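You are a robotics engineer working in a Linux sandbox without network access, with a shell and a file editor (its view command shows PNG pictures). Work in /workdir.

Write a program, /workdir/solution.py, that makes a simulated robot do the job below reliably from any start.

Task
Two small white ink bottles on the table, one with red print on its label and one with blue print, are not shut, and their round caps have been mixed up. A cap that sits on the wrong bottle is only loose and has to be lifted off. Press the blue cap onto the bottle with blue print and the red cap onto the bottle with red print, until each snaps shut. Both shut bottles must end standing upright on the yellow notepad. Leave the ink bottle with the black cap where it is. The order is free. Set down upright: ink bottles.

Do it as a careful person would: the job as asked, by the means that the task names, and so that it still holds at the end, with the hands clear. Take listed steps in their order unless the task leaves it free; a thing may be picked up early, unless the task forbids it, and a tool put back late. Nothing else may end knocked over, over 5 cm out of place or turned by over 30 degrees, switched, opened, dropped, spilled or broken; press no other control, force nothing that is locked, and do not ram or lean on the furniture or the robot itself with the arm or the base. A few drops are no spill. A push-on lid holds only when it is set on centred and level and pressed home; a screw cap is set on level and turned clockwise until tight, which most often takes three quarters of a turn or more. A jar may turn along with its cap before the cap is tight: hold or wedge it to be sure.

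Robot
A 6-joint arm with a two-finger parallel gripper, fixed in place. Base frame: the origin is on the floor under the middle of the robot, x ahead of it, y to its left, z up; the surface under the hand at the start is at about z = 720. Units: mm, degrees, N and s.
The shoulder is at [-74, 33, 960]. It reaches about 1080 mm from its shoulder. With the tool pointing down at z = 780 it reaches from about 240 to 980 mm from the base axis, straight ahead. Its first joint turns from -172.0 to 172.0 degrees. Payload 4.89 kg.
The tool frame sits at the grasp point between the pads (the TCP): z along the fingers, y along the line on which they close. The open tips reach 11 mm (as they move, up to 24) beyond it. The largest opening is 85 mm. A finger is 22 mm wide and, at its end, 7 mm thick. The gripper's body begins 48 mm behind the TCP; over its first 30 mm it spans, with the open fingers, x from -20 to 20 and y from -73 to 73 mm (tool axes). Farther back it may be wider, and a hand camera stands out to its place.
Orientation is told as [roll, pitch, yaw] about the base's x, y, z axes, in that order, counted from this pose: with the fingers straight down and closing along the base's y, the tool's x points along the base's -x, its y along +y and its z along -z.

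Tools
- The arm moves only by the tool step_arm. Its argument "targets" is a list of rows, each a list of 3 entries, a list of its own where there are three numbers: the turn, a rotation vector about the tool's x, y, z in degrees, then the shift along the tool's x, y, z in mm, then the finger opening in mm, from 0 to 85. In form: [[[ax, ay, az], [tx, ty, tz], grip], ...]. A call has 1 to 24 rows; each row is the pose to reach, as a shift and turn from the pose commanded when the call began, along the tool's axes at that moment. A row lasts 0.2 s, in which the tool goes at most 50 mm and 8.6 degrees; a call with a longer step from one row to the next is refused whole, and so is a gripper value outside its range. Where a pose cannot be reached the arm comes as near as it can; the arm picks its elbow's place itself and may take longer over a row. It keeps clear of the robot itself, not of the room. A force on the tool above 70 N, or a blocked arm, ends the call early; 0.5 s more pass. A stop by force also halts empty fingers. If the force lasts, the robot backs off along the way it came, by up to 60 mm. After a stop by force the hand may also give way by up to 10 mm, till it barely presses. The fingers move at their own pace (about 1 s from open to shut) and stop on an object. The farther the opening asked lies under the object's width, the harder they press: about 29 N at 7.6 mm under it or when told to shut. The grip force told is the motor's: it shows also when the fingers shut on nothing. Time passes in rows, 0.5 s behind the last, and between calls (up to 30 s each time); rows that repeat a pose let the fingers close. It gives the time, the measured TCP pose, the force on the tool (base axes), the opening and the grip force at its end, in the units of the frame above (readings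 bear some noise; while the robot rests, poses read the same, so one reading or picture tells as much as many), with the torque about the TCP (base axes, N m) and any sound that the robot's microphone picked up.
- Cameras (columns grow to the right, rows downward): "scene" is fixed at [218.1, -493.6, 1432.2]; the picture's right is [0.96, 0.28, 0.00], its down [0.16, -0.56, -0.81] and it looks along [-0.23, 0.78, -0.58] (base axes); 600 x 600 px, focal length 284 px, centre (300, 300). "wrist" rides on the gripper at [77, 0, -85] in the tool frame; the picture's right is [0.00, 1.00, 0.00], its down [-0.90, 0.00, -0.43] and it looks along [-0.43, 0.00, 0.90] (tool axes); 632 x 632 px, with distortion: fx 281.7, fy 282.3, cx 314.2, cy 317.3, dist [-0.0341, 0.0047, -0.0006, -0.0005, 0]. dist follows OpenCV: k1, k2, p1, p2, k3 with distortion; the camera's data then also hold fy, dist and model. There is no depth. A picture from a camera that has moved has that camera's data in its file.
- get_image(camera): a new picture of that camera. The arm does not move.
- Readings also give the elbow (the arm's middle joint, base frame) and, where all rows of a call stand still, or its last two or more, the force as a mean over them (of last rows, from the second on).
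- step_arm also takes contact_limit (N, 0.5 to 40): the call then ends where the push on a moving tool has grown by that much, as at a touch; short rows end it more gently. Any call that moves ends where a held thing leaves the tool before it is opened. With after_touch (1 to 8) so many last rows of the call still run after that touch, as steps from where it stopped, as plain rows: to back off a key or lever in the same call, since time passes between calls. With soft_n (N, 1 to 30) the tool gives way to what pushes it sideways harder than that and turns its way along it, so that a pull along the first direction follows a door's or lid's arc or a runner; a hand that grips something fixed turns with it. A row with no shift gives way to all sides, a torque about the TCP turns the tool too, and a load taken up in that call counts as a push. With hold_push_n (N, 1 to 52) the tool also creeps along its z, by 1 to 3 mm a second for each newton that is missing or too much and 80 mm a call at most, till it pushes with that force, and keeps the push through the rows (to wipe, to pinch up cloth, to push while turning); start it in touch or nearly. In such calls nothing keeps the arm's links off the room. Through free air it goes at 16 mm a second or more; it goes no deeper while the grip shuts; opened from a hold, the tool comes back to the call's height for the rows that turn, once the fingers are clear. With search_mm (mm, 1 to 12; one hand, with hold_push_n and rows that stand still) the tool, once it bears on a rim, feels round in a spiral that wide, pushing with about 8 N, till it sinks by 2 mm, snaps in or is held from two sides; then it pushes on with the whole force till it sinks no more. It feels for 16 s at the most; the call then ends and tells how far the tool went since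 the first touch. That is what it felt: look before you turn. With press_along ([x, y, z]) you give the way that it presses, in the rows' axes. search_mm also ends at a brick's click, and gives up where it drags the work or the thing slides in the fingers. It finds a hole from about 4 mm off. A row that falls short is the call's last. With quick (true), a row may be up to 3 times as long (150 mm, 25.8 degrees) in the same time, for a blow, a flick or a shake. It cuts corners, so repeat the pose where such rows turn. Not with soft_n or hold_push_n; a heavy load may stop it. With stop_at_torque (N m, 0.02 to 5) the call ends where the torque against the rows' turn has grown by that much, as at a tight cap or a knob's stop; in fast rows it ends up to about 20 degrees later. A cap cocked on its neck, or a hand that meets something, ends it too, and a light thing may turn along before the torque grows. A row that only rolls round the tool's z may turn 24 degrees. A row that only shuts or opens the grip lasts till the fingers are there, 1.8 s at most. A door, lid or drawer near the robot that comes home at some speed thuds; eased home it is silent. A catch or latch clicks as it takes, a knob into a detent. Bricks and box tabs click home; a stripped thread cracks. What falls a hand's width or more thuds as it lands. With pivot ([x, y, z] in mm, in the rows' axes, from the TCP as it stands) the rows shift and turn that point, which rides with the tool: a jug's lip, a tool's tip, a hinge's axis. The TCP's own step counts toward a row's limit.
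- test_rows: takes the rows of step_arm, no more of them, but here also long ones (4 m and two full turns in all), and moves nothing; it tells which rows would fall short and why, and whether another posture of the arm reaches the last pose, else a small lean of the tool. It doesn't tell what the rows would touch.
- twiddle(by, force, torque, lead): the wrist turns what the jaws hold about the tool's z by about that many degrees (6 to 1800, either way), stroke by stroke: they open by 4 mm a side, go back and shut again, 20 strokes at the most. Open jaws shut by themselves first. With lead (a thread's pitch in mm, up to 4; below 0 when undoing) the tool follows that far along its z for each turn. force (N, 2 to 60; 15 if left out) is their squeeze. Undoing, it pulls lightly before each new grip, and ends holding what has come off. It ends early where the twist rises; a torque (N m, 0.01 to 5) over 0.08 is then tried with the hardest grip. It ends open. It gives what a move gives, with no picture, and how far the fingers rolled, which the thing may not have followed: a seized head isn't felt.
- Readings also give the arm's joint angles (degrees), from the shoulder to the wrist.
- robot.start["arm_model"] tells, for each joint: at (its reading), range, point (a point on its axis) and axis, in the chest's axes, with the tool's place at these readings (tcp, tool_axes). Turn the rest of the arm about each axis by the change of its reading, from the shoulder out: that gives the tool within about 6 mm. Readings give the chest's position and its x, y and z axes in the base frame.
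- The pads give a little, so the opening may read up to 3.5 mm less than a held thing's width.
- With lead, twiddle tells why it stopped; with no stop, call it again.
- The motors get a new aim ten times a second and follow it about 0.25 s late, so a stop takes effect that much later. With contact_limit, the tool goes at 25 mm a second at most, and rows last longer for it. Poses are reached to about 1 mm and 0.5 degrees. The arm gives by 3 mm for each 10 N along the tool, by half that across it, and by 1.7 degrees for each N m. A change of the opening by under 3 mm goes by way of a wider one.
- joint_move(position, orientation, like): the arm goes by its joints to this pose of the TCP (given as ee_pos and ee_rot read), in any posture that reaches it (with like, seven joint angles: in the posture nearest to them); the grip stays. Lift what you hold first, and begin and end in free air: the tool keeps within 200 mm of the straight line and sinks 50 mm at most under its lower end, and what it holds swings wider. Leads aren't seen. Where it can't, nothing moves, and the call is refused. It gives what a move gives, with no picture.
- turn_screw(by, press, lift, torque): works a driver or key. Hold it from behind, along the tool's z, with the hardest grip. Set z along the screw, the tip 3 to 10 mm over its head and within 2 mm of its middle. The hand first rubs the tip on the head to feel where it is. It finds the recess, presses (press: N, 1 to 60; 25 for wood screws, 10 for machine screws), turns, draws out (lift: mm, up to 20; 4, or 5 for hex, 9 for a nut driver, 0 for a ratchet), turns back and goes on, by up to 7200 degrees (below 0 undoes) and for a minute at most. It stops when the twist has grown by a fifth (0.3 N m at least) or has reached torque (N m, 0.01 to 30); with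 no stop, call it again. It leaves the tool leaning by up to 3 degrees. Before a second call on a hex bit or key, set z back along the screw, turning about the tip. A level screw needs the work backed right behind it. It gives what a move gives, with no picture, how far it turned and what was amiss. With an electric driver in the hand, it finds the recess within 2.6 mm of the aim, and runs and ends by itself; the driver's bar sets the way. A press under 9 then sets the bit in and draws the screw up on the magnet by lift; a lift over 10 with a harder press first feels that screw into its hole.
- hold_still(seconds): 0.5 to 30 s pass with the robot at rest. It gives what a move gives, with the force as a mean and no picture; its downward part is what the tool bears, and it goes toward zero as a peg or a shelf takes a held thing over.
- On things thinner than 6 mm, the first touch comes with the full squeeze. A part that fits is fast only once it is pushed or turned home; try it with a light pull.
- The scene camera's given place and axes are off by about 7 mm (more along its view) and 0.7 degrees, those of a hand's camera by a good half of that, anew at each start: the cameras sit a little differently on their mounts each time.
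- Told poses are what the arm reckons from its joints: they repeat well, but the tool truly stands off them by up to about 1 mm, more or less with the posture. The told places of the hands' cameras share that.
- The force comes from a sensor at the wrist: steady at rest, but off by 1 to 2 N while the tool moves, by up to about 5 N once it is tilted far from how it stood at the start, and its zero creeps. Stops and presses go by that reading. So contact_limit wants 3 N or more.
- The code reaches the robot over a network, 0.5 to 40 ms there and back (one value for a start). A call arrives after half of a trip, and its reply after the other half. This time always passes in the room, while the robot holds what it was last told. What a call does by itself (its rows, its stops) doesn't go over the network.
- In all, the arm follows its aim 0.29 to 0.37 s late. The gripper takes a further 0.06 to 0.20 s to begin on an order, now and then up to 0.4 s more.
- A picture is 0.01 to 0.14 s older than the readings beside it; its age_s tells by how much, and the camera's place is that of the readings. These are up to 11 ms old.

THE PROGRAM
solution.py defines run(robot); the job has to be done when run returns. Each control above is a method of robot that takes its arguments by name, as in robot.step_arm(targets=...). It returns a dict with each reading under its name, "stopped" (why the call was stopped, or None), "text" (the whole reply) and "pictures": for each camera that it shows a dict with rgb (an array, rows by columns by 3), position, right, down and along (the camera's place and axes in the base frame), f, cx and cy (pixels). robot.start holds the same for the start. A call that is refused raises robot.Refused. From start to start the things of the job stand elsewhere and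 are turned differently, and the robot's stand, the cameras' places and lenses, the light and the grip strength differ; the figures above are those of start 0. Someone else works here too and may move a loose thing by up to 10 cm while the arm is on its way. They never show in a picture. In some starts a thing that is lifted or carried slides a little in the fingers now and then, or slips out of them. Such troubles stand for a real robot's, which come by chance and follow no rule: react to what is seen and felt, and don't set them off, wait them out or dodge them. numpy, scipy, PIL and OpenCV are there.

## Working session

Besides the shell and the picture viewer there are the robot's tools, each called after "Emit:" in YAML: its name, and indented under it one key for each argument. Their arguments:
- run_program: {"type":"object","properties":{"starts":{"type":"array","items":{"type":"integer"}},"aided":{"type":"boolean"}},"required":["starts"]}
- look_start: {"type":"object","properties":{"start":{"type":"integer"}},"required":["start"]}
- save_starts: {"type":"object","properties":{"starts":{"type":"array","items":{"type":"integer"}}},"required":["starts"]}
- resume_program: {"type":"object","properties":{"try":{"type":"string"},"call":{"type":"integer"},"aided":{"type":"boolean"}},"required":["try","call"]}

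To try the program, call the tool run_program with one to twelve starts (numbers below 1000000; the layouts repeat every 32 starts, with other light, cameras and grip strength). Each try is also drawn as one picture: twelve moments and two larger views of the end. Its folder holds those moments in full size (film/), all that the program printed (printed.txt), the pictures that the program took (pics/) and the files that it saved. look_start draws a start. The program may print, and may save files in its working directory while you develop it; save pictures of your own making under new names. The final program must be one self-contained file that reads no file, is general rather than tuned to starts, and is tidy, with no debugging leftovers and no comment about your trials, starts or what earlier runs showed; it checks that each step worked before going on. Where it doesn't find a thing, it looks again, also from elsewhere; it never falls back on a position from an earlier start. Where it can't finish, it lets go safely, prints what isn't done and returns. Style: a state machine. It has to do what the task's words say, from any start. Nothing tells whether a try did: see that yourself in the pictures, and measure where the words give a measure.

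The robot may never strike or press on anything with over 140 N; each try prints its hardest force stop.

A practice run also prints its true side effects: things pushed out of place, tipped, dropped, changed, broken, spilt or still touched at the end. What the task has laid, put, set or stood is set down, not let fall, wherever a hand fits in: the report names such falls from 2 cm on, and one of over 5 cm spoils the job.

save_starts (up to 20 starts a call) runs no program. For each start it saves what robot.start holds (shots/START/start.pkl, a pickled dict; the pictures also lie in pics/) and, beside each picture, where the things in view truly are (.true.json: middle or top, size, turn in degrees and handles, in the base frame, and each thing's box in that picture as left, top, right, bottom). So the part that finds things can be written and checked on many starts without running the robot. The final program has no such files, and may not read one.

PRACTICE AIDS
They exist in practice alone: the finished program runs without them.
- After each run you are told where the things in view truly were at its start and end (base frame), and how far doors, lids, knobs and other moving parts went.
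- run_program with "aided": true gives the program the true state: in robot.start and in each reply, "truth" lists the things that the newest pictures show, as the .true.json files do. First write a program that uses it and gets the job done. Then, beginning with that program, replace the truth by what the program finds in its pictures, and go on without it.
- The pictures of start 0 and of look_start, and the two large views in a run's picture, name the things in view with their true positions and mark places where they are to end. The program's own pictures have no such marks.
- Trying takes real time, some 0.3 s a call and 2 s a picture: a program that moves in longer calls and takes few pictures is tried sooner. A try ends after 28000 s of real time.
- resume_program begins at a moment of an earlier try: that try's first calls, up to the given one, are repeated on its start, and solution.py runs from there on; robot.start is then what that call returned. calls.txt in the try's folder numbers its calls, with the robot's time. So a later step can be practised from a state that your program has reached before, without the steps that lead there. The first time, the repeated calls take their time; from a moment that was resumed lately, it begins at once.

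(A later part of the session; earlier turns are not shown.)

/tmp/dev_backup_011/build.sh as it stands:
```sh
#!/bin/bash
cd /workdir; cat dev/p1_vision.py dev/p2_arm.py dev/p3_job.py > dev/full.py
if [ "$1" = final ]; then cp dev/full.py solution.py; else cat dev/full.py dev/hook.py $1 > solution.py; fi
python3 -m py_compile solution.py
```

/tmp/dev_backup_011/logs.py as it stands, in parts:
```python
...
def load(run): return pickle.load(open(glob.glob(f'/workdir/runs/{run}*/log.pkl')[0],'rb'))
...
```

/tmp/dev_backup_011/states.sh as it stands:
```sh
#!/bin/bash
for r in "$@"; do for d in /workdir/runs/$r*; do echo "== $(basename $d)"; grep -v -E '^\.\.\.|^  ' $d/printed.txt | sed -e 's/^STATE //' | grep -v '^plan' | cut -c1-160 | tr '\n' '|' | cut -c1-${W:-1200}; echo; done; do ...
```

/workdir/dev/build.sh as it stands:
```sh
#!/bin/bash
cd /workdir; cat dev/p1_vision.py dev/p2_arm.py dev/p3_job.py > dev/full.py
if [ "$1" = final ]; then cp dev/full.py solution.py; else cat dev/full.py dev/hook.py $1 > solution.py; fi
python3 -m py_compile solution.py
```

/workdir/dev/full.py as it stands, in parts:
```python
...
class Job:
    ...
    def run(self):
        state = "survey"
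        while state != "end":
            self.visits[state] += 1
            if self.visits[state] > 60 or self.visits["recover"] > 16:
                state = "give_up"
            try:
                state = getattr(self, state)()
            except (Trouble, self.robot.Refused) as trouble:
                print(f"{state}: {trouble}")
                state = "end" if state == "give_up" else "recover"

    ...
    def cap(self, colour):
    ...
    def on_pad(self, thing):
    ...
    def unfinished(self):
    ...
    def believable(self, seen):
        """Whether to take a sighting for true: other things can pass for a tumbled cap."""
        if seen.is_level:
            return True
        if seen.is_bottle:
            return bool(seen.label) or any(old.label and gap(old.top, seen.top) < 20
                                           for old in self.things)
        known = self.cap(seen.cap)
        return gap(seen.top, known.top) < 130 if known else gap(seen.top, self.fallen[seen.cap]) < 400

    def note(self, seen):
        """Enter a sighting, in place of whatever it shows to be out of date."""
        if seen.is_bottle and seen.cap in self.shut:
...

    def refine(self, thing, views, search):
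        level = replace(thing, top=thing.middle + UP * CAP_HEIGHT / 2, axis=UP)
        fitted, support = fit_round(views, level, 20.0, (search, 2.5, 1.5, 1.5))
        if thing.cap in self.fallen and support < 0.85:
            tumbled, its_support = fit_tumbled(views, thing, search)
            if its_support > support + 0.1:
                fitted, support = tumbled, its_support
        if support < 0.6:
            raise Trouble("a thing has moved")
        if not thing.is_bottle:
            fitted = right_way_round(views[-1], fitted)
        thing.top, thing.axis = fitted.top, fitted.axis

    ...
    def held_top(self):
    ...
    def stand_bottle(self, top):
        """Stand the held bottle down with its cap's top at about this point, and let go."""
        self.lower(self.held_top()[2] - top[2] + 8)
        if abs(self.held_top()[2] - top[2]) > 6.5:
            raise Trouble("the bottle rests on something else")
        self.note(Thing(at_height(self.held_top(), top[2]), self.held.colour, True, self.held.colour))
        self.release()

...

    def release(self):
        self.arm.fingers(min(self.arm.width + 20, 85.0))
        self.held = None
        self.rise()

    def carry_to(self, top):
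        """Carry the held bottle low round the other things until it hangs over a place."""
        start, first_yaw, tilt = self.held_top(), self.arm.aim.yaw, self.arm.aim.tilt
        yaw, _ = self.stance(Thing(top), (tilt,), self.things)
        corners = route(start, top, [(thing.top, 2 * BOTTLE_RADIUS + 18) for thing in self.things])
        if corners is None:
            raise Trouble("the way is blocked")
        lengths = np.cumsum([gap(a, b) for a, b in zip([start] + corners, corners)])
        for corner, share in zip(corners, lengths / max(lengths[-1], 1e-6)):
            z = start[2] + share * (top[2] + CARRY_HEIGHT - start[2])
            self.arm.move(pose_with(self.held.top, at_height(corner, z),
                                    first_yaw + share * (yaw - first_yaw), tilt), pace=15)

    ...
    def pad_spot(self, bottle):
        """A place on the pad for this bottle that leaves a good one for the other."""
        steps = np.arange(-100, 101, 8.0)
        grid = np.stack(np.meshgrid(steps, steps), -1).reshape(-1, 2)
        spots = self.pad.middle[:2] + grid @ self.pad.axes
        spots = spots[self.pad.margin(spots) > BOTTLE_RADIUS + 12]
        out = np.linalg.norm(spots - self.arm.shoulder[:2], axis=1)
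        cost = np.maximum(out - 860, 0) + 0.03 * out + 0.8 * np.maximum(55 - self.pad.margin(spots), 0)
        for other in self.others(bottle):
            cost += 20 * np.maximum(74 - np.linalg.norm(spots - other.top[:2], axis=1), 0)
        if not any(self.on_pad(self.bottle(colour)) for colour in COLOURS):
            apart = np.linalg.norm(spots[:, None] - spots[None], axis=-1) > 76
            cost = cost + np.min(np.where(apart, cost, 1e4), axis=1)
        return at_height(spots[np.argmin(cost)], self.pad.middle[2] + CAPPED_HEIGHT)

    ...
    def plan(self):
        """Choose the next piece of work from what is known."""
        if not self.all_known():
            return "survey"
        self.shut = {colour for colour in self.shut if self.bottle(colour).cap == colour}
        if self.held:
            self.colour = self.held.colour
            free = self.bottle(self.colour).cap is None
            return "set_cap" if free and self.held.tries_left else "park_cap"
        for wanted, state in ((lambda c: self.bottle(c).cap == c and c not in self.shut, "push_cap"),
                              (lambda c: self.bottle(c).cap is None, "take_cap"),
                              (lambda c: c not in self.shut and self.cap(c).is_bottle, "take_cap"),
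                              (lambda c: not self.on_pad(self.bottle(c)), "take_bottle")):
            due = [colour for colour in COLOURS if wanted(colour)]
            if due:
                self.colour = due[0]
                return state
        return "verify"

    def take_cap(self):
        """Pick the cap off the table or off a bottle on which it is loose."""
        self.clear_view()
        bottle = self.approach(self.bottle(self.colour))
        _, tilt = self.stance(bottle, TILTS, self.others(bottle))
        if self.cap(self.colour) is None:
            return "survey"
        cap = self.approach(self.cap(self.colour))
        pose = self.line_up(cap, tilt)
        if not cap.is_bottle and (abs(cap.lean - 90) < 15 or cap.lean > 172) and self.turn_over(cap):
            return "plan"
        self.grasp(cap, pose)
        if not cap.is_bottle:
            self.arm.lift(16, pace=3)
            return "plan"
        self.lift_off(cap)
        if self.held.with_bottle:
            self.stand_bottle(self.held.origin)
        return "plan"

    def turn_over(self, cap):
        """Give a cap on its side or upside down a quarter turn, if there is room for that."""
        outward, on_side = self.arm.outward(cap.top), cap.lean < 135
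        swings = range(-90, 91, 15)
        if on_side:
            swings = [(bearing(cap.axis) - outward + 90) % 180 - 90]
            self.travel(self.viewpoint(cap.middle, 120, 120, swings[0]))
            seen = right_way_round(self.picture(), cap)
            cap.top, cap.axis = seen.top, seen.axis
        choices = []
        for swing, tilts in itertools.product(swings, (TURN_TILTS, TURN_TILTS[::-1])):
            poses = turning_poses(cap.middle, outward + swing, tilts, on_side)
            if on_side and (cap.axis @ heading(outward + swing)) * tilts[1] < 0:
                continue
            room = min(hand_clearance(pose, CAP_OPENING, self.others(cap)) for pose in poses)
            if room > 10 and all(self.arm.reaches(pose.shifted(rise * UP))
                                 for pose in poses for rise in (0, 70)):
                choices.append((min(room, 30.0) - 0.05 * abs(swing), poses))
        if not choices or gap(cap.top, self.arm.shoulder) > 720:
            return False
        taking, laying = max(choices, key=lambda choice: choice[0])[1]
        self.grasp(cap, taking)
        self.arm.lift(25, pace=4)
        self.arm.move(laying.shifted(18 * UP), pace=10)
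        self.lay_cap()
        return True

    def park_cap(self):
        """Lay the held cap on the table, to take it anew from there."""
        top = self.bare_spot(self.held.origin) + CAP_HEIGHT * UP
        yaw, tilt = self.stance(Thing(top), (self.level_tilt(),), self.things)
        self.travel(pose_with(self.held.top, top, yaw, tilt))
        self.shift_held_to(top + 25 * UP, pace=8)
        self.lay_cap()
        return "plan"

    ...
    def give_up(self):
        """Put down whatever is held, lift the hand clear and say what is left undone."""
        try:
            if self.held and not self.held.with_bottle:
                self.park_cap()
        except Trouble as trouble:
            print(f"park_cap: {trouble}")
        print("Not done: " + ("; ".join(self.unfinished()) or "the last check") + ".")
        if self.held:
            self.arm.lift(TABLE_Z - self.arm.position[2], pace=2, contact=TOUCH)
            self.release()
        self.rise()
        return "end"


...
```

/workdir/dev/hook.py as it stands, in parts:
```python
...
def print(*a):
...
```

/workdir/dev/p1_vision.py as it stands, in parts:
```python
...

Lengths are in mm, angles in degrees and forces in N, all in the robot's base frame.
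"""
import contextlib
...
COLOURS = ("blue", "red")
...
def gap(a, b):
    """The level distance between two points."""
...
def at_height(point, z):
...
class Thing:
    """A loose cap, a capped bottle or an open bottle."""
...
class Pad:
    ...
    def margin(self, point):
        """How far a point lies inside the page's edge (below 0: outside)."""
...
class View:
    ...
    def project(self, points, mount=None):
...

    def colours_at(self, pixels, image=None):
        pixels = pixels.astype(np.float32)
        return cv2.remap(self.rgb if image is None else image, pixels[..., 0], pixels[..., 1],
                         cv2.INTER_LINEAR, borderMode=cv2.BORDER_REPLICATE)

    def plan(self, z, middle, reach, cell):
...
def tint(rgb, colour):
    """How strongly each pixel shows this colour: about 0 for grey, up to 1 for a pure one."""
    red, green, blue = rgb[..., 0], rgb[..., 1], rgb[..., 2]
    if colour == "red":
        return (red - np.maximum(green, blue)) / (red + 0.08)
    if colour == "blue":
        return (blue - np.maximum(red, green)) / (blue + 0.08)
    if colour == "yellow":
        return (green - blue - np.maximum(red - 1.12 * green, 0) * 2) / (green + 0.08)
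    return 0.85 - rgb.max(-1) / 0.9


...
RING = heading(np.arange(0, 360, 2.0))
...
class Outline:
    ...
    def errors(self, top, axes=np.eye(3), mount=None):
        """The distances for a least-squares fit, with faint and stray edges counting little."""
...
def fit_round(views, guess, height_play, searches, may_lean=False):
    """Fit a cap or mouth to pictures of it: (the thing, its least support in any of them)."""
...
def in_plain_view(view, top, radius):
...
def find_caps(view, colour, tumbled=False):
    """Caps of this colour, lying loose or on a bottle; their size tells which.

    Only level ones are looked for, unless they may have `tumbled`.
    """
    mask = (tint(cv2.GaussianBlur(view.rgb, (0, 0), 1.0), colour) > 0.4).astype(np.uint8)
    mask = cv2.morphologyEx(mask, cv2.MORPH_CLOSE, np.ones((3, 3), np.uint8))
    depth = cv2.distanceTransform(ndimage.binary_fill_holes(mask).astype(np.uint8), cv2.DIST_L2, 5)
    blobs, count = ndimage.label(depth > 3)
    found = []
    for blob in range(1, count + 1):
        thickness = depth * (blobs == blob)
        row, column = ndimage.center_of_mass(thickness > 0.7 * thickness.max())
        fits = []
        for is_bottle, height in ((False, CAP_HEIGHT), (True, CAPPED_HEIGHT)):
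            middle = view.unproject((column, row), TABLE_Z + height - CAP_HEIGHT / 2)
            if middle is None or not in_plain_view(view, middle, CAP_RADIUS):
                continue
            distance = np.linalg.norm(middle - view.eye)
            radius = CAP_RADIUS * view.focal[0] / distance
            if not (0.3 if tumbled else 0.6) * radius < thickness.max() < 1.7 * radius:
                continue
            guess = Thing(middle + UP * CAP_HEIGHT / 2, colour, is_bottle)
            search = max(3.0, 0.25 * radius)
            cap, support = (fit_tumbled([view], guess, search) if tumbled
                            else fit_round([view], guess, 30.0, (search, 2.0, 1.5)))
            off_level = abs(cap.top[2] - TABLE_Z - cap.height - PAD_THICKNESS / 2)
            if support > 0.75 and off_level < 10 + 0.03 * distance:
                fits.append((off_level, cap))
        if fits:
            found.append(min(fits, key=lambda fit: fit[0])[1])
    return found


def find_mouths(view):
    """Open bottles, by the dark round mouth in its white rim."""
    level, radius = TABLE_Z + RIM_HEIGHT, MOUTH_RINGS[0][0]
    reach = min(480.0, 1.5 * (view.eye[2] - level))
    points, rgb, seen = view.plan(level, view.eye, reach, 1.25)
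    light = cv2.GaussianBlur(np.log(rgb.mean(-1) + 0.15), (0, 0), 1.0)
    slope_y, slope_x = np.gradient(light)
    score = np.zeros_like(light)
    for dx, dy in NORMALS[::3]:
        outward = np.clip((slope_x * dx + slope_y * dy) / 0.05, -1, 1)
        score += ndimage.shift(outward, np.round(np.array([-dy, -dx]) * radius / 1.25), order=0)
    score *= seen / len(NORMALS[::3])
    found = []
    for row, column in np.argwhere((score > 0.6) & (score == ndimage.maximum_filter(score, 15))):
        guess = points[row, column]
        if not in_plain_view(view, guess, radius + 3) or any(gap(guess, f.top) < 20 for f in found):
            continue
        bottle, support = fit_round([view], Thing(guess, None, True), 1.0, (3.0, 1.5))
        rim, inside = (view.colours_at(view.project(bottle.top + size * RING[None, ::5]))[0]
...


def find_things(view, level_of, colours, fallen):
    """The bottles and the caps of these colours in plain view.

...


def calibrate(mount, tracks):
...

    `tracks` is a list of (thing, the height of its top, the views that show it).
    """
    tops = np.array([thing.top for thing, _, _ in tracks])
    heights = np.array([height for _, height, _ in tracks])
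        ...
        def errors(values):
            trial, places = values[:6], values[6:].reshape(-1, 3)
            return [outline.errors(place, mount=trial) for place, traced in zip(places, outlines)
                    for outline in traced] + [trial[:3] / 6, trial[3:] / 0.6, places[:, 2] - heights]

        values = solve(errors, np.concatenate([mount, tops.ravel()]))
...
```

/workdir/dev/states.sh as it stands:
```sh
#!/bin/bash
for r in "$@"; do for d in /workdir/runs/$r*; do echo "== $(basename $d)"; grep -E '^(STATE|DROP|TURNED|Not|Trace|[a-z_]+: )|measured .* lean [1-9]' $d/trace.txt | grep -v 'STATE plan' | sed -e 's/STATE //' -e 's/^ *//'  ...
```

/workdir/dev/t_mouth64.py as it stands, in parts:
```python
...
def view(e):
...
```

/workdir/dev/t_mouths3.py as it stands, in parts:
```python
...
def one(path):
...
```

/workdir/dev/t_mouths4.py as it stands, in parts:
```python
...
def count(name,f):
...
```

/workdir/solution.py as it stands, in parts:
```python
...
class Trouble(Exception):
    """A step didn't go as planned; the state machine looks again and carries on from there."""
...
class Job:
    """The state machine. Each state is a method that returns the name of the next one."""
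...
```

```bash
cd /workdir/dev && cat > t_x.py <<'EOF'
import pickle,numpy as np
rows=pickle.load(open('/tmp/rows.pkl','rb'))
T=[c for c in rows if c['true']];F=[c for c in rows if not c['true']]
f=lambda c:c['score']>.85 and c['s15']>.5 and c['even']>.6
print(sum(map(f,T)),len(T),sum(map(f,F)))
for c in F:
    if c['even']>.53 or c['score']>.9: print('F',c['run'],c['n'],{k:round(float(c[k]),2) for k in 'score s15 even peak dark err dist off'.split()})
for c in T:
    if not f(c): print('T',c['run'],c['n'],{k:round(float(c[k]),2) for k in 'score s15 even peak dark err dist off'.split()})
print(np.percentile([c['err'] for c in T if c['s15']<.6 and c['cal']] or [0],[50,100]), sum(c['s15']<.6 for c in T))
EOF
python3 t_x.py
```

```text
3743 3766 0
F 010_start10 4 {'score': 0.72, 's15': 0.72, 'even': 0.54, 'peak': 0.96, 'dark': 0.74, 'err': 423.98, 'dist': 500.99, 'off': 393.73}
F 010_start10 14 {'score': 0.93, 's15': 0.7, 'even': 0.56, 'peak': 0.86, 'dark': 0.66, 'err': 26.08, 'dist': 255.32, 'off': 205.19}
F 010_start11 16 {'score': 0.94, 's15': 0.67, 'even': 0.27, 'peak': 1.29, 'dark': 0.58, 'err': 463.55, 'dist': 265.15, 'off': 217.2}
F 010_start15 155 {'score': 0.9, 's15': 0.62, 'even': 0.26, 'peak': 1.4, 'dark': 0.55, 'err': 999.0, 'dist': 271.1, 'off': 223.94}
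F 010_start4 99 {'score': 0.85, 's15': 0.63, 'even': 0.66, 'peak': 0.93, 'dark': 0.72, 'err': 540.39, 'dist': 411.22, 'off': 293.64}
F 010_start4 142 {'score': 0.87, 's15': 0.52, 'even': 0.57, 'peak': 0.93, 'dark': 0.58, 'err': 348.68, 'dist': 340.35, 'off': 49.78}
F 010_start4 194 {'score': 0.97, 's15': 0.58, 'even': 0.46, 'peak': 0.8, 'dark': 0.54, 'err': 348.79, 'dist': 336.66, 'off': 50.03}
F 010_start4 220 {'score': 0.94, 's15': 0.55, 'even': 0.46, 'peak': 0.76, 'dark': 0.55, 'err': 348.11, 'dist': 336.86, 'off': 50.58}
F 010_start4 246 {'score': 0.93, 's15': 0.57, 'even': 0.46, 'peak': 0.85, 'dark': 0.52, 'err': 349.15, 'dist': 338.93, 'off': 49.49}
F 010_start4 272 {'score': 0.93, 's15': 0.5, 'even': 0.51, 'peak': 0.81, 'dark': 0.58, 'err': 348.66, 'dist': 339.05, 'off': 50.27}
F 010_start4 298 {'score': 0.95, 's15': 0.68, 'even': 0.35, 'peak': 0.81, 'dark': 0.57, 'err': 346.08, 'dist': 339.95, 'off': 50.61}
F 010_start4 324 {'score': 0.93, 's15': 0.6, 'even': 0.5, 'peak': 0.91, 'dark': 0.56, 'err': 349.84, 'dist': 338.76, 'off': 49.14}
F 010_start4 434 {'score': 0.91, 's15': 0.63, 'even': 0.45, 'peak': 1.24, 'dark': 0.65, 'err': 40.87, 'dist': 527.36, 'off': 408.41}
F 010_start4 466 {'score': 0.92, 's15': 0.6, 'even': 0.24, 'peak': 1.0, 'dark': 0.62, 'err': 619.17, 'dist': 450.67, 'off': 321.75}
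F 010_start4 468 {'score': 0.97, 's15': 0.52, 'even': 0.4, 'peak': 0.84, 'dark': 0.47, 'err': 340.79, 'dist': 336.83, 'off': 43.15}
F 010_start4 494 {'score': 0.95, 's15': 0.57, 'even': 0.4, 'peak': 0.84, 'dark': 0.48, 'err': 340.67, 'dist': 336.54, 'off': 43.67}
F 010_start7 8 {'score': 0.61, 's15': 0.53, 'even': 0.6, 'peak': 1.14, 'dark': 0.68, 'err': 41.88, 'dist': 241.4, 'off': 158.39}
F 011_start33 6 {'score': 0.69, 's15': 0.6, 'even': 0.6, 'peak': 0.92, 'dark': 0.74, 'err': 407.2, 'dist': 469.93, 'off': 353.09}
F 011_start33 27 {'score': 0.85, 's15': 0.53, 'even': 0.56, 'peak': 0.87, 'dark': 0.65, 'err': 29.85, 'dist': 240.8, 'off': 186.3}
F 011_start34 9 {'score': 0.92, 's15': 0.63, 'even': 0.27, 'peak': 1.32, 'dark': 0.59, 'err': 439.43, 'dist': 268.57, 'off': 221.67}
F 013_start33 283 {'score': 0.95, 's15': 0.6, 'even': 0.32, 'peak': 1.23, 'dark': 0.57, 'err': 174.36, 'dist': 252.34, 'off': 208.96}
F 013_start33 372 {'score': 0.71, 's15': 0.57, 'even': 0.58, 'peak': 0.91, 'dark': 0.74, 'err': 999.0, 'dist': 340.44, 'off': 280.29}
F 013_start34 69 {'score': 0.72, 's15': 0.55, 'even': 0.56, 'peak': 1.13, 'dark': 0.64, 'err': 41.98, 'dist': 391.04, 'off': 238.79}
F 013_start34 147 {'score': 0.58, 's15': 0.53, 'even': 0.53, 'peak': 1.21, 'dark': 0.72, 'err': 261.27, 'dist': 375.67, 'off': 212.53}
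F 015_start39 12 {'score': 0.81, 's15': 0.7, 'even': 0.55, 'peak': 1.29, 'dark': 0.65, 'err': 42.51, 'dist': 240.48, 'off': 157.98}
F 015_start42 21 {'score': 0.91, 's15': 0.65, 'even': 0.57, 'peak': 0.82, 'dark': 0.66, 'err': 29.04, 'dist': 253.74, 'off': 203.64}
F 015_start43 33 {'score': 0.88, 's15': 0.5, 'even': 0.53, 'peak': 0.75, 'dark': 0.67, 'err': 29.7, 'dist': 227.3, 'off': 140.17}
F 015_start46 24 {'score': 0.92, 's15': 0.7, 'even': 0.36, 'peak': 1.28, 'dark': 0.54, 'err': 290.75, 'dist': 267.12, 'off': 220.41}
F 015_start46 71 {'score': 0.91, 's15': 0.67, 'even': 0.36, 'peak': 1.31, 'dark': 0.57, 'err': 159.1, 'dist': 298.53, 'off': 239.21}
T 010_start12 40 {'score': 1.0, 's15': 0.55, 'even': 0.41, 'peak': 0.48, 'dark': 0.24, 'err': 2.92, 'dist': 140.15, 'off': 61.01}
T 010_start15 56 {'score': 1.0, 's15': 0.5, 'even': 0.36, 'peak': 0.43, 'dark': 0.24, 'err': 3.96, 'dist': 144.42, 'off': 67.87}
T 010_start15 56 {'score': 1.0, 's15': 0.5, 'even': 0.11, 'peak': 0.48, 'dark': 0.29, 'err': 4.26, 'dist': 145.27, 'off': 69.05}
T 010_start4 12 {'score': 1.0, 's15': 0.5, 'even': 0.87, 'peak': 0.44, 'dark': 0.24, 'err': 4.59, 'dist': 162.79, 'off': 78.09}
T 010_start8 26 {'score': 1.0, 's15': 0.6, 'even': 0.58, 'peak': 0.45, 'dark': 0.3, 'err': 2.2, 'dist': 184.8, 'off': 128.06}
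T 010_start8 26 {'score': 1.0, 's15': 0.52, 'even': 0.56, 'peak': 0.42, 'dark': 0.27, 'err': 2.27, 'dist': 184.14, 'off': 127.07}
T 010_start8 63 {'score': 1.0, 's15': 0.5, 'even': 0.74, 'peak': 0.41, 'dark': 0.18, 'err': 2.26, 'dist': 144.55, 'off': 59.13}
T 011_start33 91 {'score': 1.0, 's15': 0.5, 'even': 0.97, 'peak': 0.44, 'dark': 0.22, 'err': 0.58, 'dist': 149.39, 'off': 61.05}
T 011_start37 75 {'score': 1.0, 's15': 0.5, 'even': 0.96, 'peak': 0.49, 'dark': 0.18, 'err': 1.45, 'dist': 134.49, 'off': 40.72}
T 011_start37 88 {'score': 1.0, 's15': 0.5, 'even': 0.95, 'peak': 0.59, 'dark': 0.27, 'err': 1.45, 'dist': 146.94, 'off': 62.32}
T 013_start32 297 {'score': 1.0, 's15': 0.5, 'even': 0.93, 'peak': 0.41, 'dark': 0.24, 'err': 0.62, 'dist': 153.77, 'off': 79.68}
T 013_start33 264 {'score': 1.0, 's15': 0.5, 'even': 0.75, 'peak': 0.45, 'dark': 0.35, 'err': 4.12, 'dist': 173.7, 'off': 112.17}
T 013_start34 97 {'score': 1.0, 's15': 0.5, 'even': 0.95, 'peak': 0.65, 'dark': 0.28, 'err': 1.81, 'dist': 144.16, 'off': 60.9}
T 013_start36 111 {'score': 1.0, 's15': 0.5, 'even': 0.98, 'peak': 0.31, 'dark': 0.1, 'err': 0.89, 'dist': 127.99, 'off': 25.09}
T 014_start47 58 {'score': 1.0, 's15': 0.5, 'even': 0.75, 'peak': 0.48, 'dark': 0.16, 'err': 2.0, 'dist': 150.96, 'off': 66.01}
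T 015_start35 76 {'score': 1.0, 's15': 0.5, 'even': 0.76, 'peak': 0.27, 'dark': 0.08, 'err': 2.43, 'dist': 176.05, 'off': 38.68}
T 015_start39 21 {'score': 1.0, 's15': 0.6, 'even': 0.54, 'peak': 0.42, 'dark': 0.27, 'err': 5.08, 'dist': 219.64, 'off': 167.89}
T 015_start40 42 {'score': 1.0, 's15': 0.58, 'even': 0.57, 'peak': 0.5, 'dark': 0.33, 'err': 3.79, 'dist': 184.9, 'off': 127.39}
T 015_start42 111 {'score': 1.0, 's15': 0.5, 'even': 0.98, 'peak': 0.51, 'dark': 0.26, 'err': 0.66, 'dist': 145.04, 'off': 58.57}
T 015_start43 30 {'score': 0.91, 's15': 0.7, 'even': 0.56, 'peak': 0.75, 'dark': 0.63, 'err': 19.79, 'dist': 397.48, 'off': 316.4}
T 015_start43 54 {'score': 1.0, 's15': 0.57, 'even': 0.45, 'peak': 0.45, 'dark': 0.23, 'err': 2.52, 'dist': 145.16, 'off': 63.26}
T 015_start65 12 {'score': 0.8, 's15': 0.52, 'even': 0.42, 'peak': 0.86, 'dark': 0.75, 'err': 17.16, 'dist': 276.34, 'off': 208.04}
T 015_start65 57 {'score': 1.0, 's15': 0.5, 'even': 0.68, 'peak': 0.53, 'dark': 0.2, 'err': 3.2, 'dist': 142.36, 'off': 60.17}
[2.44120346 4.25770916] 127
```

```bash
cd /workdir/dev && python3 - <<'EOF'
s=open('p1_vision.py').read()
old=s[s.index("    found = []\n    for row, column in np.argwhere((score > 0.6)"):s.index("def find_things")]
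new='''    found = []
    for row, column in np.argwhere((score > 0.85) & (score == ndimage.maximum_filter(score, 15))):
        guess = points[row, column]
        if not in_plain_view(view, guess, radius + 3) or any(gap(guess, f.top) < 20 for f in found):
            continue
        bottle, support = fit_round([view], Thing(guess, None, True), 1.0, (3.0, 1.5))
        rim, inside = (view.colours_at(view.project(bottle.top + size * RING[None, ::3]))[0]
                       for size in (radius + 2, radius / 2))
        hue = max(np.median(tint(part, colour)) for part in (rim, inside) for colour in COLOURS)
        dim, bright = np.percentile(rim.mean(1), (5, 90))
        if (support > 0.6 and hue < 0.3 and dim > max(0.3, 0.65 * bright)
                and inside.mean() < 0.7 * rim.mean()):
            found.append(bottle)
    return found


'''
s=s.replace(old,new).replace('by the dark round mouth in its white rim.','by the dark round mouth in its evenly white rim.')
open('p1_vision.py','w').write(s)
EOF
./build.sh && time python3 t_mouths2.py | tail -40; time python3 t_mouths.py | grep -v "found True"
```

```text
2032
593 missed 1
011_start47 90 dist 143 off 58 found False sup 0.92 sup1.5 0.92 err 1.4 bias -0.05
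real	2m46.883s
user	5m8.361s
sys	0m17.092s

real	0m47.293s
user	1m26.121s
sys	0m4.160s
```

```bash
cd /workdir/dev && cp p1_vision.py /tmp/p1.bak && cp p2_arm.py /tmp/p2.bak && cp p3_job.py /tmp/p3.bak && python3 - <<'EOF'
def edit(path, pairs):
    s=open(path).read()
    for old,new in pairs:
        assert s.count(old)==1,(path,old,s.count(old))
        s=s.replace(old,new)
    open(path,'w').write(s)

edit('p1_vision.py',[
('''Lengths are in mm, angles in degrees and forces in N, all in the robot's base frame.
''','''The job is a state machine (class Job):

    survey -> calibrate -> plan
    plan -> take_cap -> plan                    a cap, off the table or off the wrong bottle
    plan -> set_cap -> press_cap -> plan        the held cap, onto its own bottle
    plan -> park_cap -> plan                    the held cap, where it can't go on as it is
    plan -> push_cap -> plan                    a cap that is on but hasn't snapped
    plan -> take_bottle -> carry_bottle -> plan
    plan -> verify -> end
    any trouble -> recover -> survey, and after too many: give_up -> end

Lengths are in mm, angles in degrees and forces in N, all in the robot's base frame.
'''),
('''    def colours_at(self, pixels, image=None):
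        pixels = pixels.astype(np.float32)
        return cv2.remap(self.rgb if image is None else image, pixels[..., 0], pixels[..., 1],
                         cv2.INTER_LINEAR, borderMode=cv2.BORDER_REPLICATE)
''','''    def colours_at(self, pixels):
        pixels = pixels.astype(np.float32)
        return cv2.remap(self.rgb, pixels[..., 0], pixels[..., 1], cv2.INTER_LINEAR,
                         borderMode=cv2.BORDER_REPLICATE)
'''),
('''"""How strongly each pixel shows this colour: about 0 for grey, up to 1 for a pure one."""''',
 '''"""How red, blue, yellow or black each pixel is: about 0 for white, up to 1."""'''),
('''            return [outline.errors(place, mount=trial) for place, traced in zip(places, outlines)
                    for outline in traced] + [trial[:3] / 6, trial[3:] / 0.6, places[:, 2] - heights]
''','''            priors = [trial[:3] / 6, trial[3:] / 0.6, places[:, 2] - heights]
            return [outline.errors(place, mount=trial) for place, traced in zip(places, outlines)
                    for outline in traced] + priors
'''),
('''    `tracks` is a list of (thing, the height of its top, the views that show it).
''','''    `tracks` is a list of (thing, the height of its top, the views that show it).
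    Returns the mean support of the fitted outlines.
'''),
])

s=open('p3_job.py').read()
a=s.index("    def turn_over(self, cap):"); b=s.index("    def park_cap(self):")
block=s[a:b]; s=s[:a]+s[b:]
s=s.replace("    def carry_to(self, top):",block+"    def carry_to(self, top):")
open('p3_job.py','w').write(s)

edit('p3_job.py',[
('''            except (Trouble, self.robot.Refused) as trouble:
''','''            except Exception as trouble:    # whatever it was, the hand is made safe first
'''),
('''        known = self.cap(seen.cap)
        return gap(seen.top, known.top) < 130 if known else gap(seen.top, self.fallen[seen.cap]) < 400
''','''        known = self.cap(seen.cap)
        if known:
            return gap(seen.top, known.top) < 130
        return gap(seen.top, self.fallen[seen.cap]) < 400
'''),
('''        self.note(Thing(at_height(self.held_top(), top[2]), self.held.colour, True, self.held.colour))
''','''        colour = self.held.colour
        self.note(Thing(at_height(self.held_top(), top[2]), colour, True, colour))
'''),
('''        cost = np.maximum(out - 860, 0) + 0.03 * out + 0.8 * np.maximum(55 - self.pad.margin(spots), 0)
''','''        cost = (np.maximum(out - 860, 0) + 0.03 * out
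                + 0.8 * np.maximum(55 - self.pad.margin(spots), 0))
'''),
('''        for wanted, state in ((lambda c: self.bottle(c).cap == c and c not in self.shut, "push_cap"),
                              (lambda c: self.bottle(c).cap is None, "take_cap"),
                              (lambda c: c not in self.shut and self.cap(c).is_bottle, "take_cap"),
                              (lambda c: not self.on_pad(self.bottle(c)), "take_bottle")):
            due = [colour for colour in COLOURS if wanted(colour)]
            if due:
                self.colour = due[0]
                return state
        return "verify"
''','''        unshut = [colour for colour in COLOURS if colour not in self.shut]
        work = ([("push_cap", c) for c in unshut if self.bottle(c).cap == c]
                + [("take_cap", c) for c in unshut if self.bottle(c).cap is None]
                + [("take_cap", c) for c in unshut if self.cap(c).is_bottle]
                + [("take_bottle", c) for c in COLOURS if not self.on_pad(self.bottle(c))])
        if not work:
            return "verify"
        state, self.colour = work[0]
        return state
'''),
('''        if not cap.is_bottle and (abs(cap.lean - 90) < 15 or cap.lean > 172) and self.turn_over(cap):
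            return "plan"
''','''        tumbled = not cap.is_bottle and (abs(cap.lean - 90) < 15 or cap.lean > 172)
        if tumbled and self.turn_over(cap):
            return "plan"
'''),
('''        """Put down whatever is held, lift the hand clear and say what is left undone."""
        try:
            if self.held and not self.held.with_bottle:
                self.park_cap()
        except Trouble as trouble:
            print(f"park_cap: {trouble}")
        print("Not done: " + ("; ".join(self.unfinished()) or "the last check") + ".")
''','''        """Say what is left undone, put down whatever is held and lift the hand clear."""
        print("Not done: " + ("; ".join(self.unfinished()) or "the last check") + ".")
        if self.held and not self.held.with_bottle:
            with contextlib.suppress(Trouble, self.robot.Refused):
                self.park_cap()
'''),
('''    def refine(self, thing, views, search):
''','''    def refine(self, thing, views, search):
        """Fit a thing's place, in place, to close pictures of it."""
'''),
('''    def release(self):
''','''    def release(self):
        """Open the fingers and rise clear."""
'''),
])
EOF
./build.sh; awk 'length>100{print FILENAME": "FNR": "length}' p1_vision.py p2_arm.py p3_job.py
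python3 - <<'EOF'
import ast,re,collections
src=open('/workdir/dev/full.py').read(); t=ast.parse(src)
names=[n.name for n in ast.walk(t) if isinstance(n,(ast.FunctionDef,ast.ClassDef))]
for n in t.body:
    if isinstance(n,ast.Assign): names+= [x.id for x in ast.walk(n.targets[0]) if isinstance(x,ast.Name)]
    if isinstance(n,(ast.Import,ast.ImportFrom)): names+=[a.asname or a.name for a in n.names]
print([n for n in set(names) if len(re.findall(r'\b'+n+r'\b',src))<2])
EOF
cat x_drop.py
```

```text
[]

_orig_set=Job.set_cap
_dropped=set()
def _set(self):
    if self.colour in _dropped: return _orig_set(self)
    _dropped.add(self.colour)
    rng=np.random.default_rng(int(abs(self.robot.start['pictures']['wrist']['rgb'][::7,::7].astype(int).sum()))+len(_dropped))
    b=self.bottle(self.colour)
    yaw,tilt=self.stance(b,(self.level_tilt(),),self.others(b))
    self.measure(b,yaw,tilt)
    mode=rng.choice(MODES); d=heading(rng.uniform(0,360))
    if mode=='rim': top=b.top+d*rng.uniform(2,9)+(CAP_HEIGHT+4)*UP
    elif mode=='high': top=b.top+d*rng.uniform(0,28)+rng.uniform(40,68)*UP
    else: top=b.top-heading(yaw)*rng.uniform(60,90)+45*UP; tilt=tilt-rng.uniform(45,65); 
    print('DROP',mode,top-b.top,tilt)
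    pose=pose_with(self.held.top,top,yaw,tilt)
    if not self.arm.reaches(pose): pose=pose_with(self.held.top,top,yaw,self.level_tilt())
    self.travel(pose); self.arm.move(pose,pace=6)
    self.arm.fingers(45); self.arm.settle(); self.rise(); self.arm.fingers(0)
    raise Trouble('test drop')
MODES=['rim','high','high','tilt']
Job.set_cap=_set
```

```bash
cd /workdir && cat > dev/x_giveup.py <<'EOF'

_flag=[]
def _fail(self):
    raise Trouble('test failure')
def _force(name):
    def g(self):
        self.visits['recover']=99
        if name=='carry_bottle':
            self.carry_to((self.held_top()+self.spot)/2)
        return 'plan'
    setattr(Job,name,g)
_orig_init=Job.__init__
def _init(self,robot):
    _orig_init(self,robot)
    k=int(robot.start['pictures']['wrist']['rgb'][::7,::7].astype(int).sum())%2
    _force(('set_cap','carry_bottle')[k])
Job.__init__=_init
EOF
dev/build.sh dev/x_giveup.py && grep -c "" solution.py && grep -n "def turn_over\|def give_up\|except Exception" solution.py
```

```text
1484
778:            except Exception as trouble:    # whatever it was, the hand is made safe first
1097:    def turn_over(self, cap):
1396:    def give_up(self):
1464:    except Exception: print(_tb.format_exc())
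```

Emit:
run_program:
  starts: [68,69,70,71]
  aided: true

```text
start 68: the program ran to its end; ended at 203 s after 143 calls; force stops 0; side effects: none; picture: runs/016_start68/film.png
truly, at the start (base frame, mm): ink refill pot middle [50.0, 470.0, 748.0], turned 0.0 degrees; ink refill pot middle [200.0, 470.0, 748.0], turned 0.0 degrees; test log pad middle [102.0, 811.0, 724.0], turned -27.0 degrees; refill pot cap middle [200.0, 470.0, 772.0], turned 0.0 degrees; refill pot cap middle [410.0, 480.0, 772.0], turned 0.0 degrees; ink refill pot middle [410.0, 480.0, 748.0], turned 0.0 degrees; refill pot cap middle [300.0, 670.0, 727.0], turned 0.0 degrees
truly, at the end (base frame, mm): ink refill pot middle [70.0, 613.0, 748.0], turned -3.0 degrees; ink refill pot middle [200.0, 469.0, 748.0], turned 0.0 degrees; test log pad middle [102.0, 811.0, 724.0], turned -27.0 degrees; refill pot cap middle [70.0, 613.0, 772.0], turned 15.0 degrees; refill pot cap middle [200.0, 469.0, 772.0], turned 2.0 degrees; ruler middle [-190.0, 588.0, 721.0], turned 2.0 degrees; paper strip middle [-176.0, 831.0, 724.0], its own corners [[-222.0, 682.0, 720.0], [-129.0, 683.0, 738.0], [-132.0, 980.0, 733.0], [-226.0, 979.0, 720.0]], 100% lying open; refill pot cap middle [410.0, 480.0, 772.0], turned 0.0 degrees; ink refill pot middle [410.0, 480.0, 748.0], turned 0.0 degrees; pen cup middle [71.0, 1019.0, 773.0], turned 0.0 degrees
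Not done: the blue bottle isn't seen to stand on the notepad; the red bottle isn't seen to stand on the notepad.
cpu 7 visits {'survey': 1, 'calibrate': 1, 'plan': 6, 'take_cap': 2, 'set_cap': 2, 'press_cap': 2, 'take_bottle': 1, 'carry_bottle': 1, 'recover': 99}

start 69: the program ran to its end; ended at 218 s after 152 calls; force stops 0; side effects: none; picture: runs/016_start69/film.png
truly, at the start (base frame, mm): ink refill pot middle [148.0, 925.0, 748.0], turned 94.0 degrees; ink refill pot middle [250.0, 761.0, 748.0], turned 0.0 degrees; test log pad middle [323.0, 935.0, 724.0], turned 127.0 degrees
truly, at the end (base frame, mm): ink refill pot middle [229.0, 903.0, 756.0], turned 88.0 degrees; ink refill pot middle [250.0, 761.0, 748.0], turned 0.0 degrees; test log pad middle [323.0, 935.0, 724.0], turned 127.0 degrees; refill pot cap middle [229.0, 903.0, 780.0], turned 3.0 degrees; refill pot cap middle [250.0, 761.0, 772.0], turned 5.0 degrees; marker cap middle [135.0, 1096.0, 846.0], turned 46.0 degrees; marker cap middle [147.0, 1110.0, 848.0], turned 41.0 degrees; marker middle [133.0, 1114.0, 794.0], turned 41.0 degrees; marker cap middle [130.0, 1115.0, 848.0], turned 21.0 degrees; marker cap middle [145.0, 1126.0, 848.0], turned -71.0 degrees; pen cup middle [121.0, 1119.0, 773.0], turned 0.0 degrees; marker middle [118.0, 1121.0, 795.0], turned 21.0 degrees; paper strip middle [-126.0, 931.0, 724.0], its own corners [[-172.0, 782.0, 720.0], [-79.0, 783.0, 738.0], [-82.0, 1080.0, 733.0], [-176.0, 1079.0, 720.0]], 100% lying open; ruler middle [-140.0, 688.0, 721.0], turned 2.0 degrees
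Not done: the blue bottle isn't seen to stand on the notepad; the red bottle isn't seen to stand on the notepad.
cpu 8 visits {'survey': 1, 'calibrate': 1, 'plan': 8, 'take_cap': 3, 'set_cap': 3, 'park_cap': 1, 'press_cap': 2, 'take_bottle': 1, 'carry_bottle': 1, 'recover': 99}

start 70: the program ran to its end; ended at 177 s after 128 calls; force stops 0; side effects: none; picture: runs/016_start70/film.png
truly, at the start (base frame, mm): ink refill pot middle [198.0, 834.0, 748.0], turned -90.0 degrees; ink refill pot middle [371.0, 650.0, 748.0], turned 0.0 degrees; test log pad middle [384.0, 903.0, 724.0], turned 58.0 degrees; ruler middle [-90.0, 638.0, 721.0], turned 2.0 degrees
truly, at the end (base frame, mm): ink refill pot middle [306.0, 836.0, 748.0], turned -98.0 degrees; ink refill pot middle [371.0, 649.0, 748.0], turned 0.0 degrees; test log pad middle [384.0, 903.0, 724.0], turned 58.0 degrees; refill pot cap middle [306.0, 836.0, 772.0], turned 9.0 degrees; refill pot cap middle [371.0, 649.0, 772.0], turned -1.0 degrees; pen cup middle [171.0, 1069.0, 773.0], turned 0.0 degrees; refill pot cap middle [581.0, 660.0, 772.0], turned 0.0 degrees; ink refill pot middle [581.0, 660.0, 748.0], turned 0.0 degrees; paper strip middle [-76.0, 881.0, 724.0], its own corners [[-122.0, 732.0, 720.0], [-29.0, 733.0, 738.0], [-32.0, 1030.0, 733.0], [-126.0, 1029.0, 720.0]], 100% lying open
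Not done: the blue bottle isn't seen to stand on the notepad; the red bottle isn't seen to stand on the notepad.
cpu 8 visits {'survey': 1, 'calibrate': 1, 'plan': 6, 'take_cap': 2, 'set_cap': 2, 'press_cap': 2, 'take_bottle': 1, 'carry_bottle': 1, 'recover': 99}

start 71: the program ran to its end; ended at 78 s after 59 calls; force stops 0; side effects: none; picture: runs/016_start71/film.png
truly, at the start (base frame, mm): ink refill pot middle [189.0, 621.0, 748.0], turned -114.0 degrees; ink refill pot middle [250.0, 543.0, 748.0], turned 0.0 degrees; test log pad middle [273.0, 845.0, 724.0], turned -64.0 degrees; refill pot cap middle [250.0, 543.0, 772.0], turned 0.0 degrees; ruler middle [-140.0, 588.0, 721.0], turned 2.0 degrees; paper strip middle [-126.0, 831.0, 724.0], its own corners [[-172.0, 682.0, 720.0], [-79.0, 683.0, 738.0], [-82.0, 980.0, 733.0], [-176.0, 979.0, 720.0]], 100% lying open; marker cap middle [135.0, 996.0, 846.0], turned 46.0 degrees; marker cap middle [147.0, 1010.0, 848.0], turned 41.0 degrees; marker cap middle [130.0, 1015.0, 848.0], turned 21.0 degrees; refill pot cap middle [350.0, 670.0, 727.0], turned 0.0 degrees; marker middle [120.0, 1004.0, 794.0], turned 46.0 degrees
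truly, at the end (base frame, mm): ink refill pot middle [189.0, 621.0, 748.0], turned -114.0 degrees; ink refill pot middle [250.0, 543.0, 748.0], turned 0.0 degrees; test log pad middle [273.0, 845.0, 724.0], turned -64.0 degrees; refill pot cap middle [308.0, 427.0, 727.0], turned -11.0 degrees; refill pot cap middle [460.0, 553.0, 772.0], turned 0.0 degrees; ink refill pot middle [460.0, 553.0, 748.0], turned 0.0 degrees
Not done: the blue bottle isn't shut; the blue bottle isn't seen to stand on the notepad; the red bottle isn't shut; the red bottle isn't seen to stand on the notepad.
cpu 5 visits {'survey': 1, 'calibrate': 1, 'plan': 3, 'take_cap': 1, 'set_cap': 1, 'recover': 99}
```

```bash
cd /workdir && dev/states.sh 016_start69; grep -n "STATE\|saw\|measured\|held\|grasped" runs/016_start69/trace.txt | cut -c1-200 | head -60
```

```text
== 016_start69
survey|calibrate|take_cap blue|set_cap blue|park_cap blue|take_cap blue|set_cap blue|press_cap blue|take_cap red|set_cap red|press_cap red|take_bottle blue|give_up blue|Not done: the blue bottle isn't seen to stand on the notepad; the red bottle isn't seen to stand on |

1:STATE survey None
4:     saw [('blue', 'B', 'red', [255.0, 756.9, 778.5]), ('red', '-', None, [354.5, 766.6, 733.4]), (None, 'B', 'blue', [154.3, 920.6, 776.0])]
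7:     saw [('blue', 'B', 'red', [254.9, 759.1, 778.5]), ('red', '-', None, [354.0, 768.4, 733.4]), (None, 'B', 'blue', [154.7, 922.0, 776.0]), ('black', 'B', None, [462.5, 768.7, 778.5])]
9:STATE calibrate None
12:     saw [('blue', 'B', 'red', [254.3, 758.4, 778.5]), ('red', '-', None, [352.8, 767.8, 733.4]), ('black', 'B', None, [460.3, 767.8, 778.5])]
15:     saw [('blue', 'B', 'red', [253.4, 763.5, 778.5]), ('red', '-', None, [350.4, 772.4, 733.4])]
18:     saw [('blue', 'B', 'red', [251.7, 759.8, 778.5]), ('red', '-', None, [350.2, 768.5, 733.4])]
21:     saw [('blue', 'B', 'red', [256.5, 758.9, 778.5]), ('red', '-', None, [353.6, 767.9, 733.4]), ('black', 'B', None, [460.3, 768.2, 778.5])]
24:     saw [('blue', 'B', 'red', [254.1, 758.1, 778.5]), ('red', '-', None, [352.4, 767.6, 733.4])]
27:     saw [('blue', 'B', 'red', [249.3, 756.2, 778.5]), ('red', '-', None, [348.1, 764.7, 733.4])]
30:     saw [('blue', 'B', 'red', [254.3, 758.2, 778.5]), ('red', '-', None, [353.0, 767.3, 733.4])]
32:STATE plan None
33:STATE take_cap blue
36:     saw [(None, 'B', 'blue', [147.9, 924.9, 776.0])]
39:     saw [('blue', 'B', 'red', [249.8, 760.5, 778.5]), ('red', '-', None, [349.8, 769.5, 733.4]), ('black', 'B', None, [459.9, 770.4, 778.5])]
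44:     measured blue [249.81 760.43 778.31] lean 0 to 0
49:     grasped [ 0.98  0.84 12.37]
52:     held [ 2.4   0.31 14.29] True
53:STATE plan blue
54:STATE set_cap blue
55:STATE park_cap blue
59:     saw []
65:STATE plan blue
66:STATE take_cap blue
69:     saw [(None, 'B', 'blue', [147.8, 924.9, 776.0])]
72:     saw [('blue', '-', None, [195.7, 541.6, 733.4])]
77:     measured blue [195.64 541.37 733.24] lean 0 to 0
82:     grasped [ 0.65 -0.29 13.92]
84:STATE plan blue
85:STATE set_cap blue
91:     measured None [147.7  924.23 777.03] lean 0 to 0
92:     held [ 0.61  0.   13.14] True
95:     held [ 0.6 -0.2 13.5] True
98:STATE press_cap blue
102:STATE plan blue
103:STATE take_cap red
106:     saw [('red', '-', None, [349.7, 769.2, 733.4]), (None, 'B', 'red', [249.9, 760.4, 776.0]), ('black', 'B', None, [459.7, 770.0, 778.5])]
109:     saw [('red', '-', None, [349.8, 769.7, 733.4]), (None, 'B', 'red', [249.4, 760.9, 776.0]), ('black', 'B', None, [460.1, 770.6, 778.5])]
114:     measured red [349.95 769.57 733.15] lean 0 to 0
119:     grasped [ 0.45  0.32 11.75]
121:STATE plan red
122:STATE set_cap red
128:     measured None [249.94 760.47 777.03] lean 0 to 0
129:     held [ 0.31 -0.13 11.16] True
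132:     held [ 0.54 -0.23 10.93] True
141:STATE press_cap red
145:STATE plan red
146:STATE take_bottle blue
149:     saw []
153:     saw [('blue', 'B', 'blue', [147.4, 925.2, 778.5])]
158:     measured blue [147.48 924.9  778.99] lean 0 to 0
163:     grasped [ 0.66 -0.02 12.75]
166:     held [ 0.94 -0.16 12.11] True
168:STATE give_up blue
```

```bash
cd /workdir && dev/build.sh final && wc -l solution.py && tail -5 solution.py && grep -n -i "truth\|trace\|pickle\|open(" solution.py; cp solution.py dev/final_v1.py
```

```text
1410 solution.py
        return "end"


def run(robot):
    Job(robot).run()
240:    """The edge of a cap (or, with no cap, of an open mouth), traced near where it is expected."""
262:        """From the traced edge out to the outline of the shape placed like this, in pixels."""
461:            return [outline.errors(place, mount=trial) for place, traced in zip(places, outlines)
462:                    for outline in traced] + priors
466:    return float(np.mean([outline.support(top) for top, traced in zip(tops, outlines)
467:                          for outline in traced]))
```

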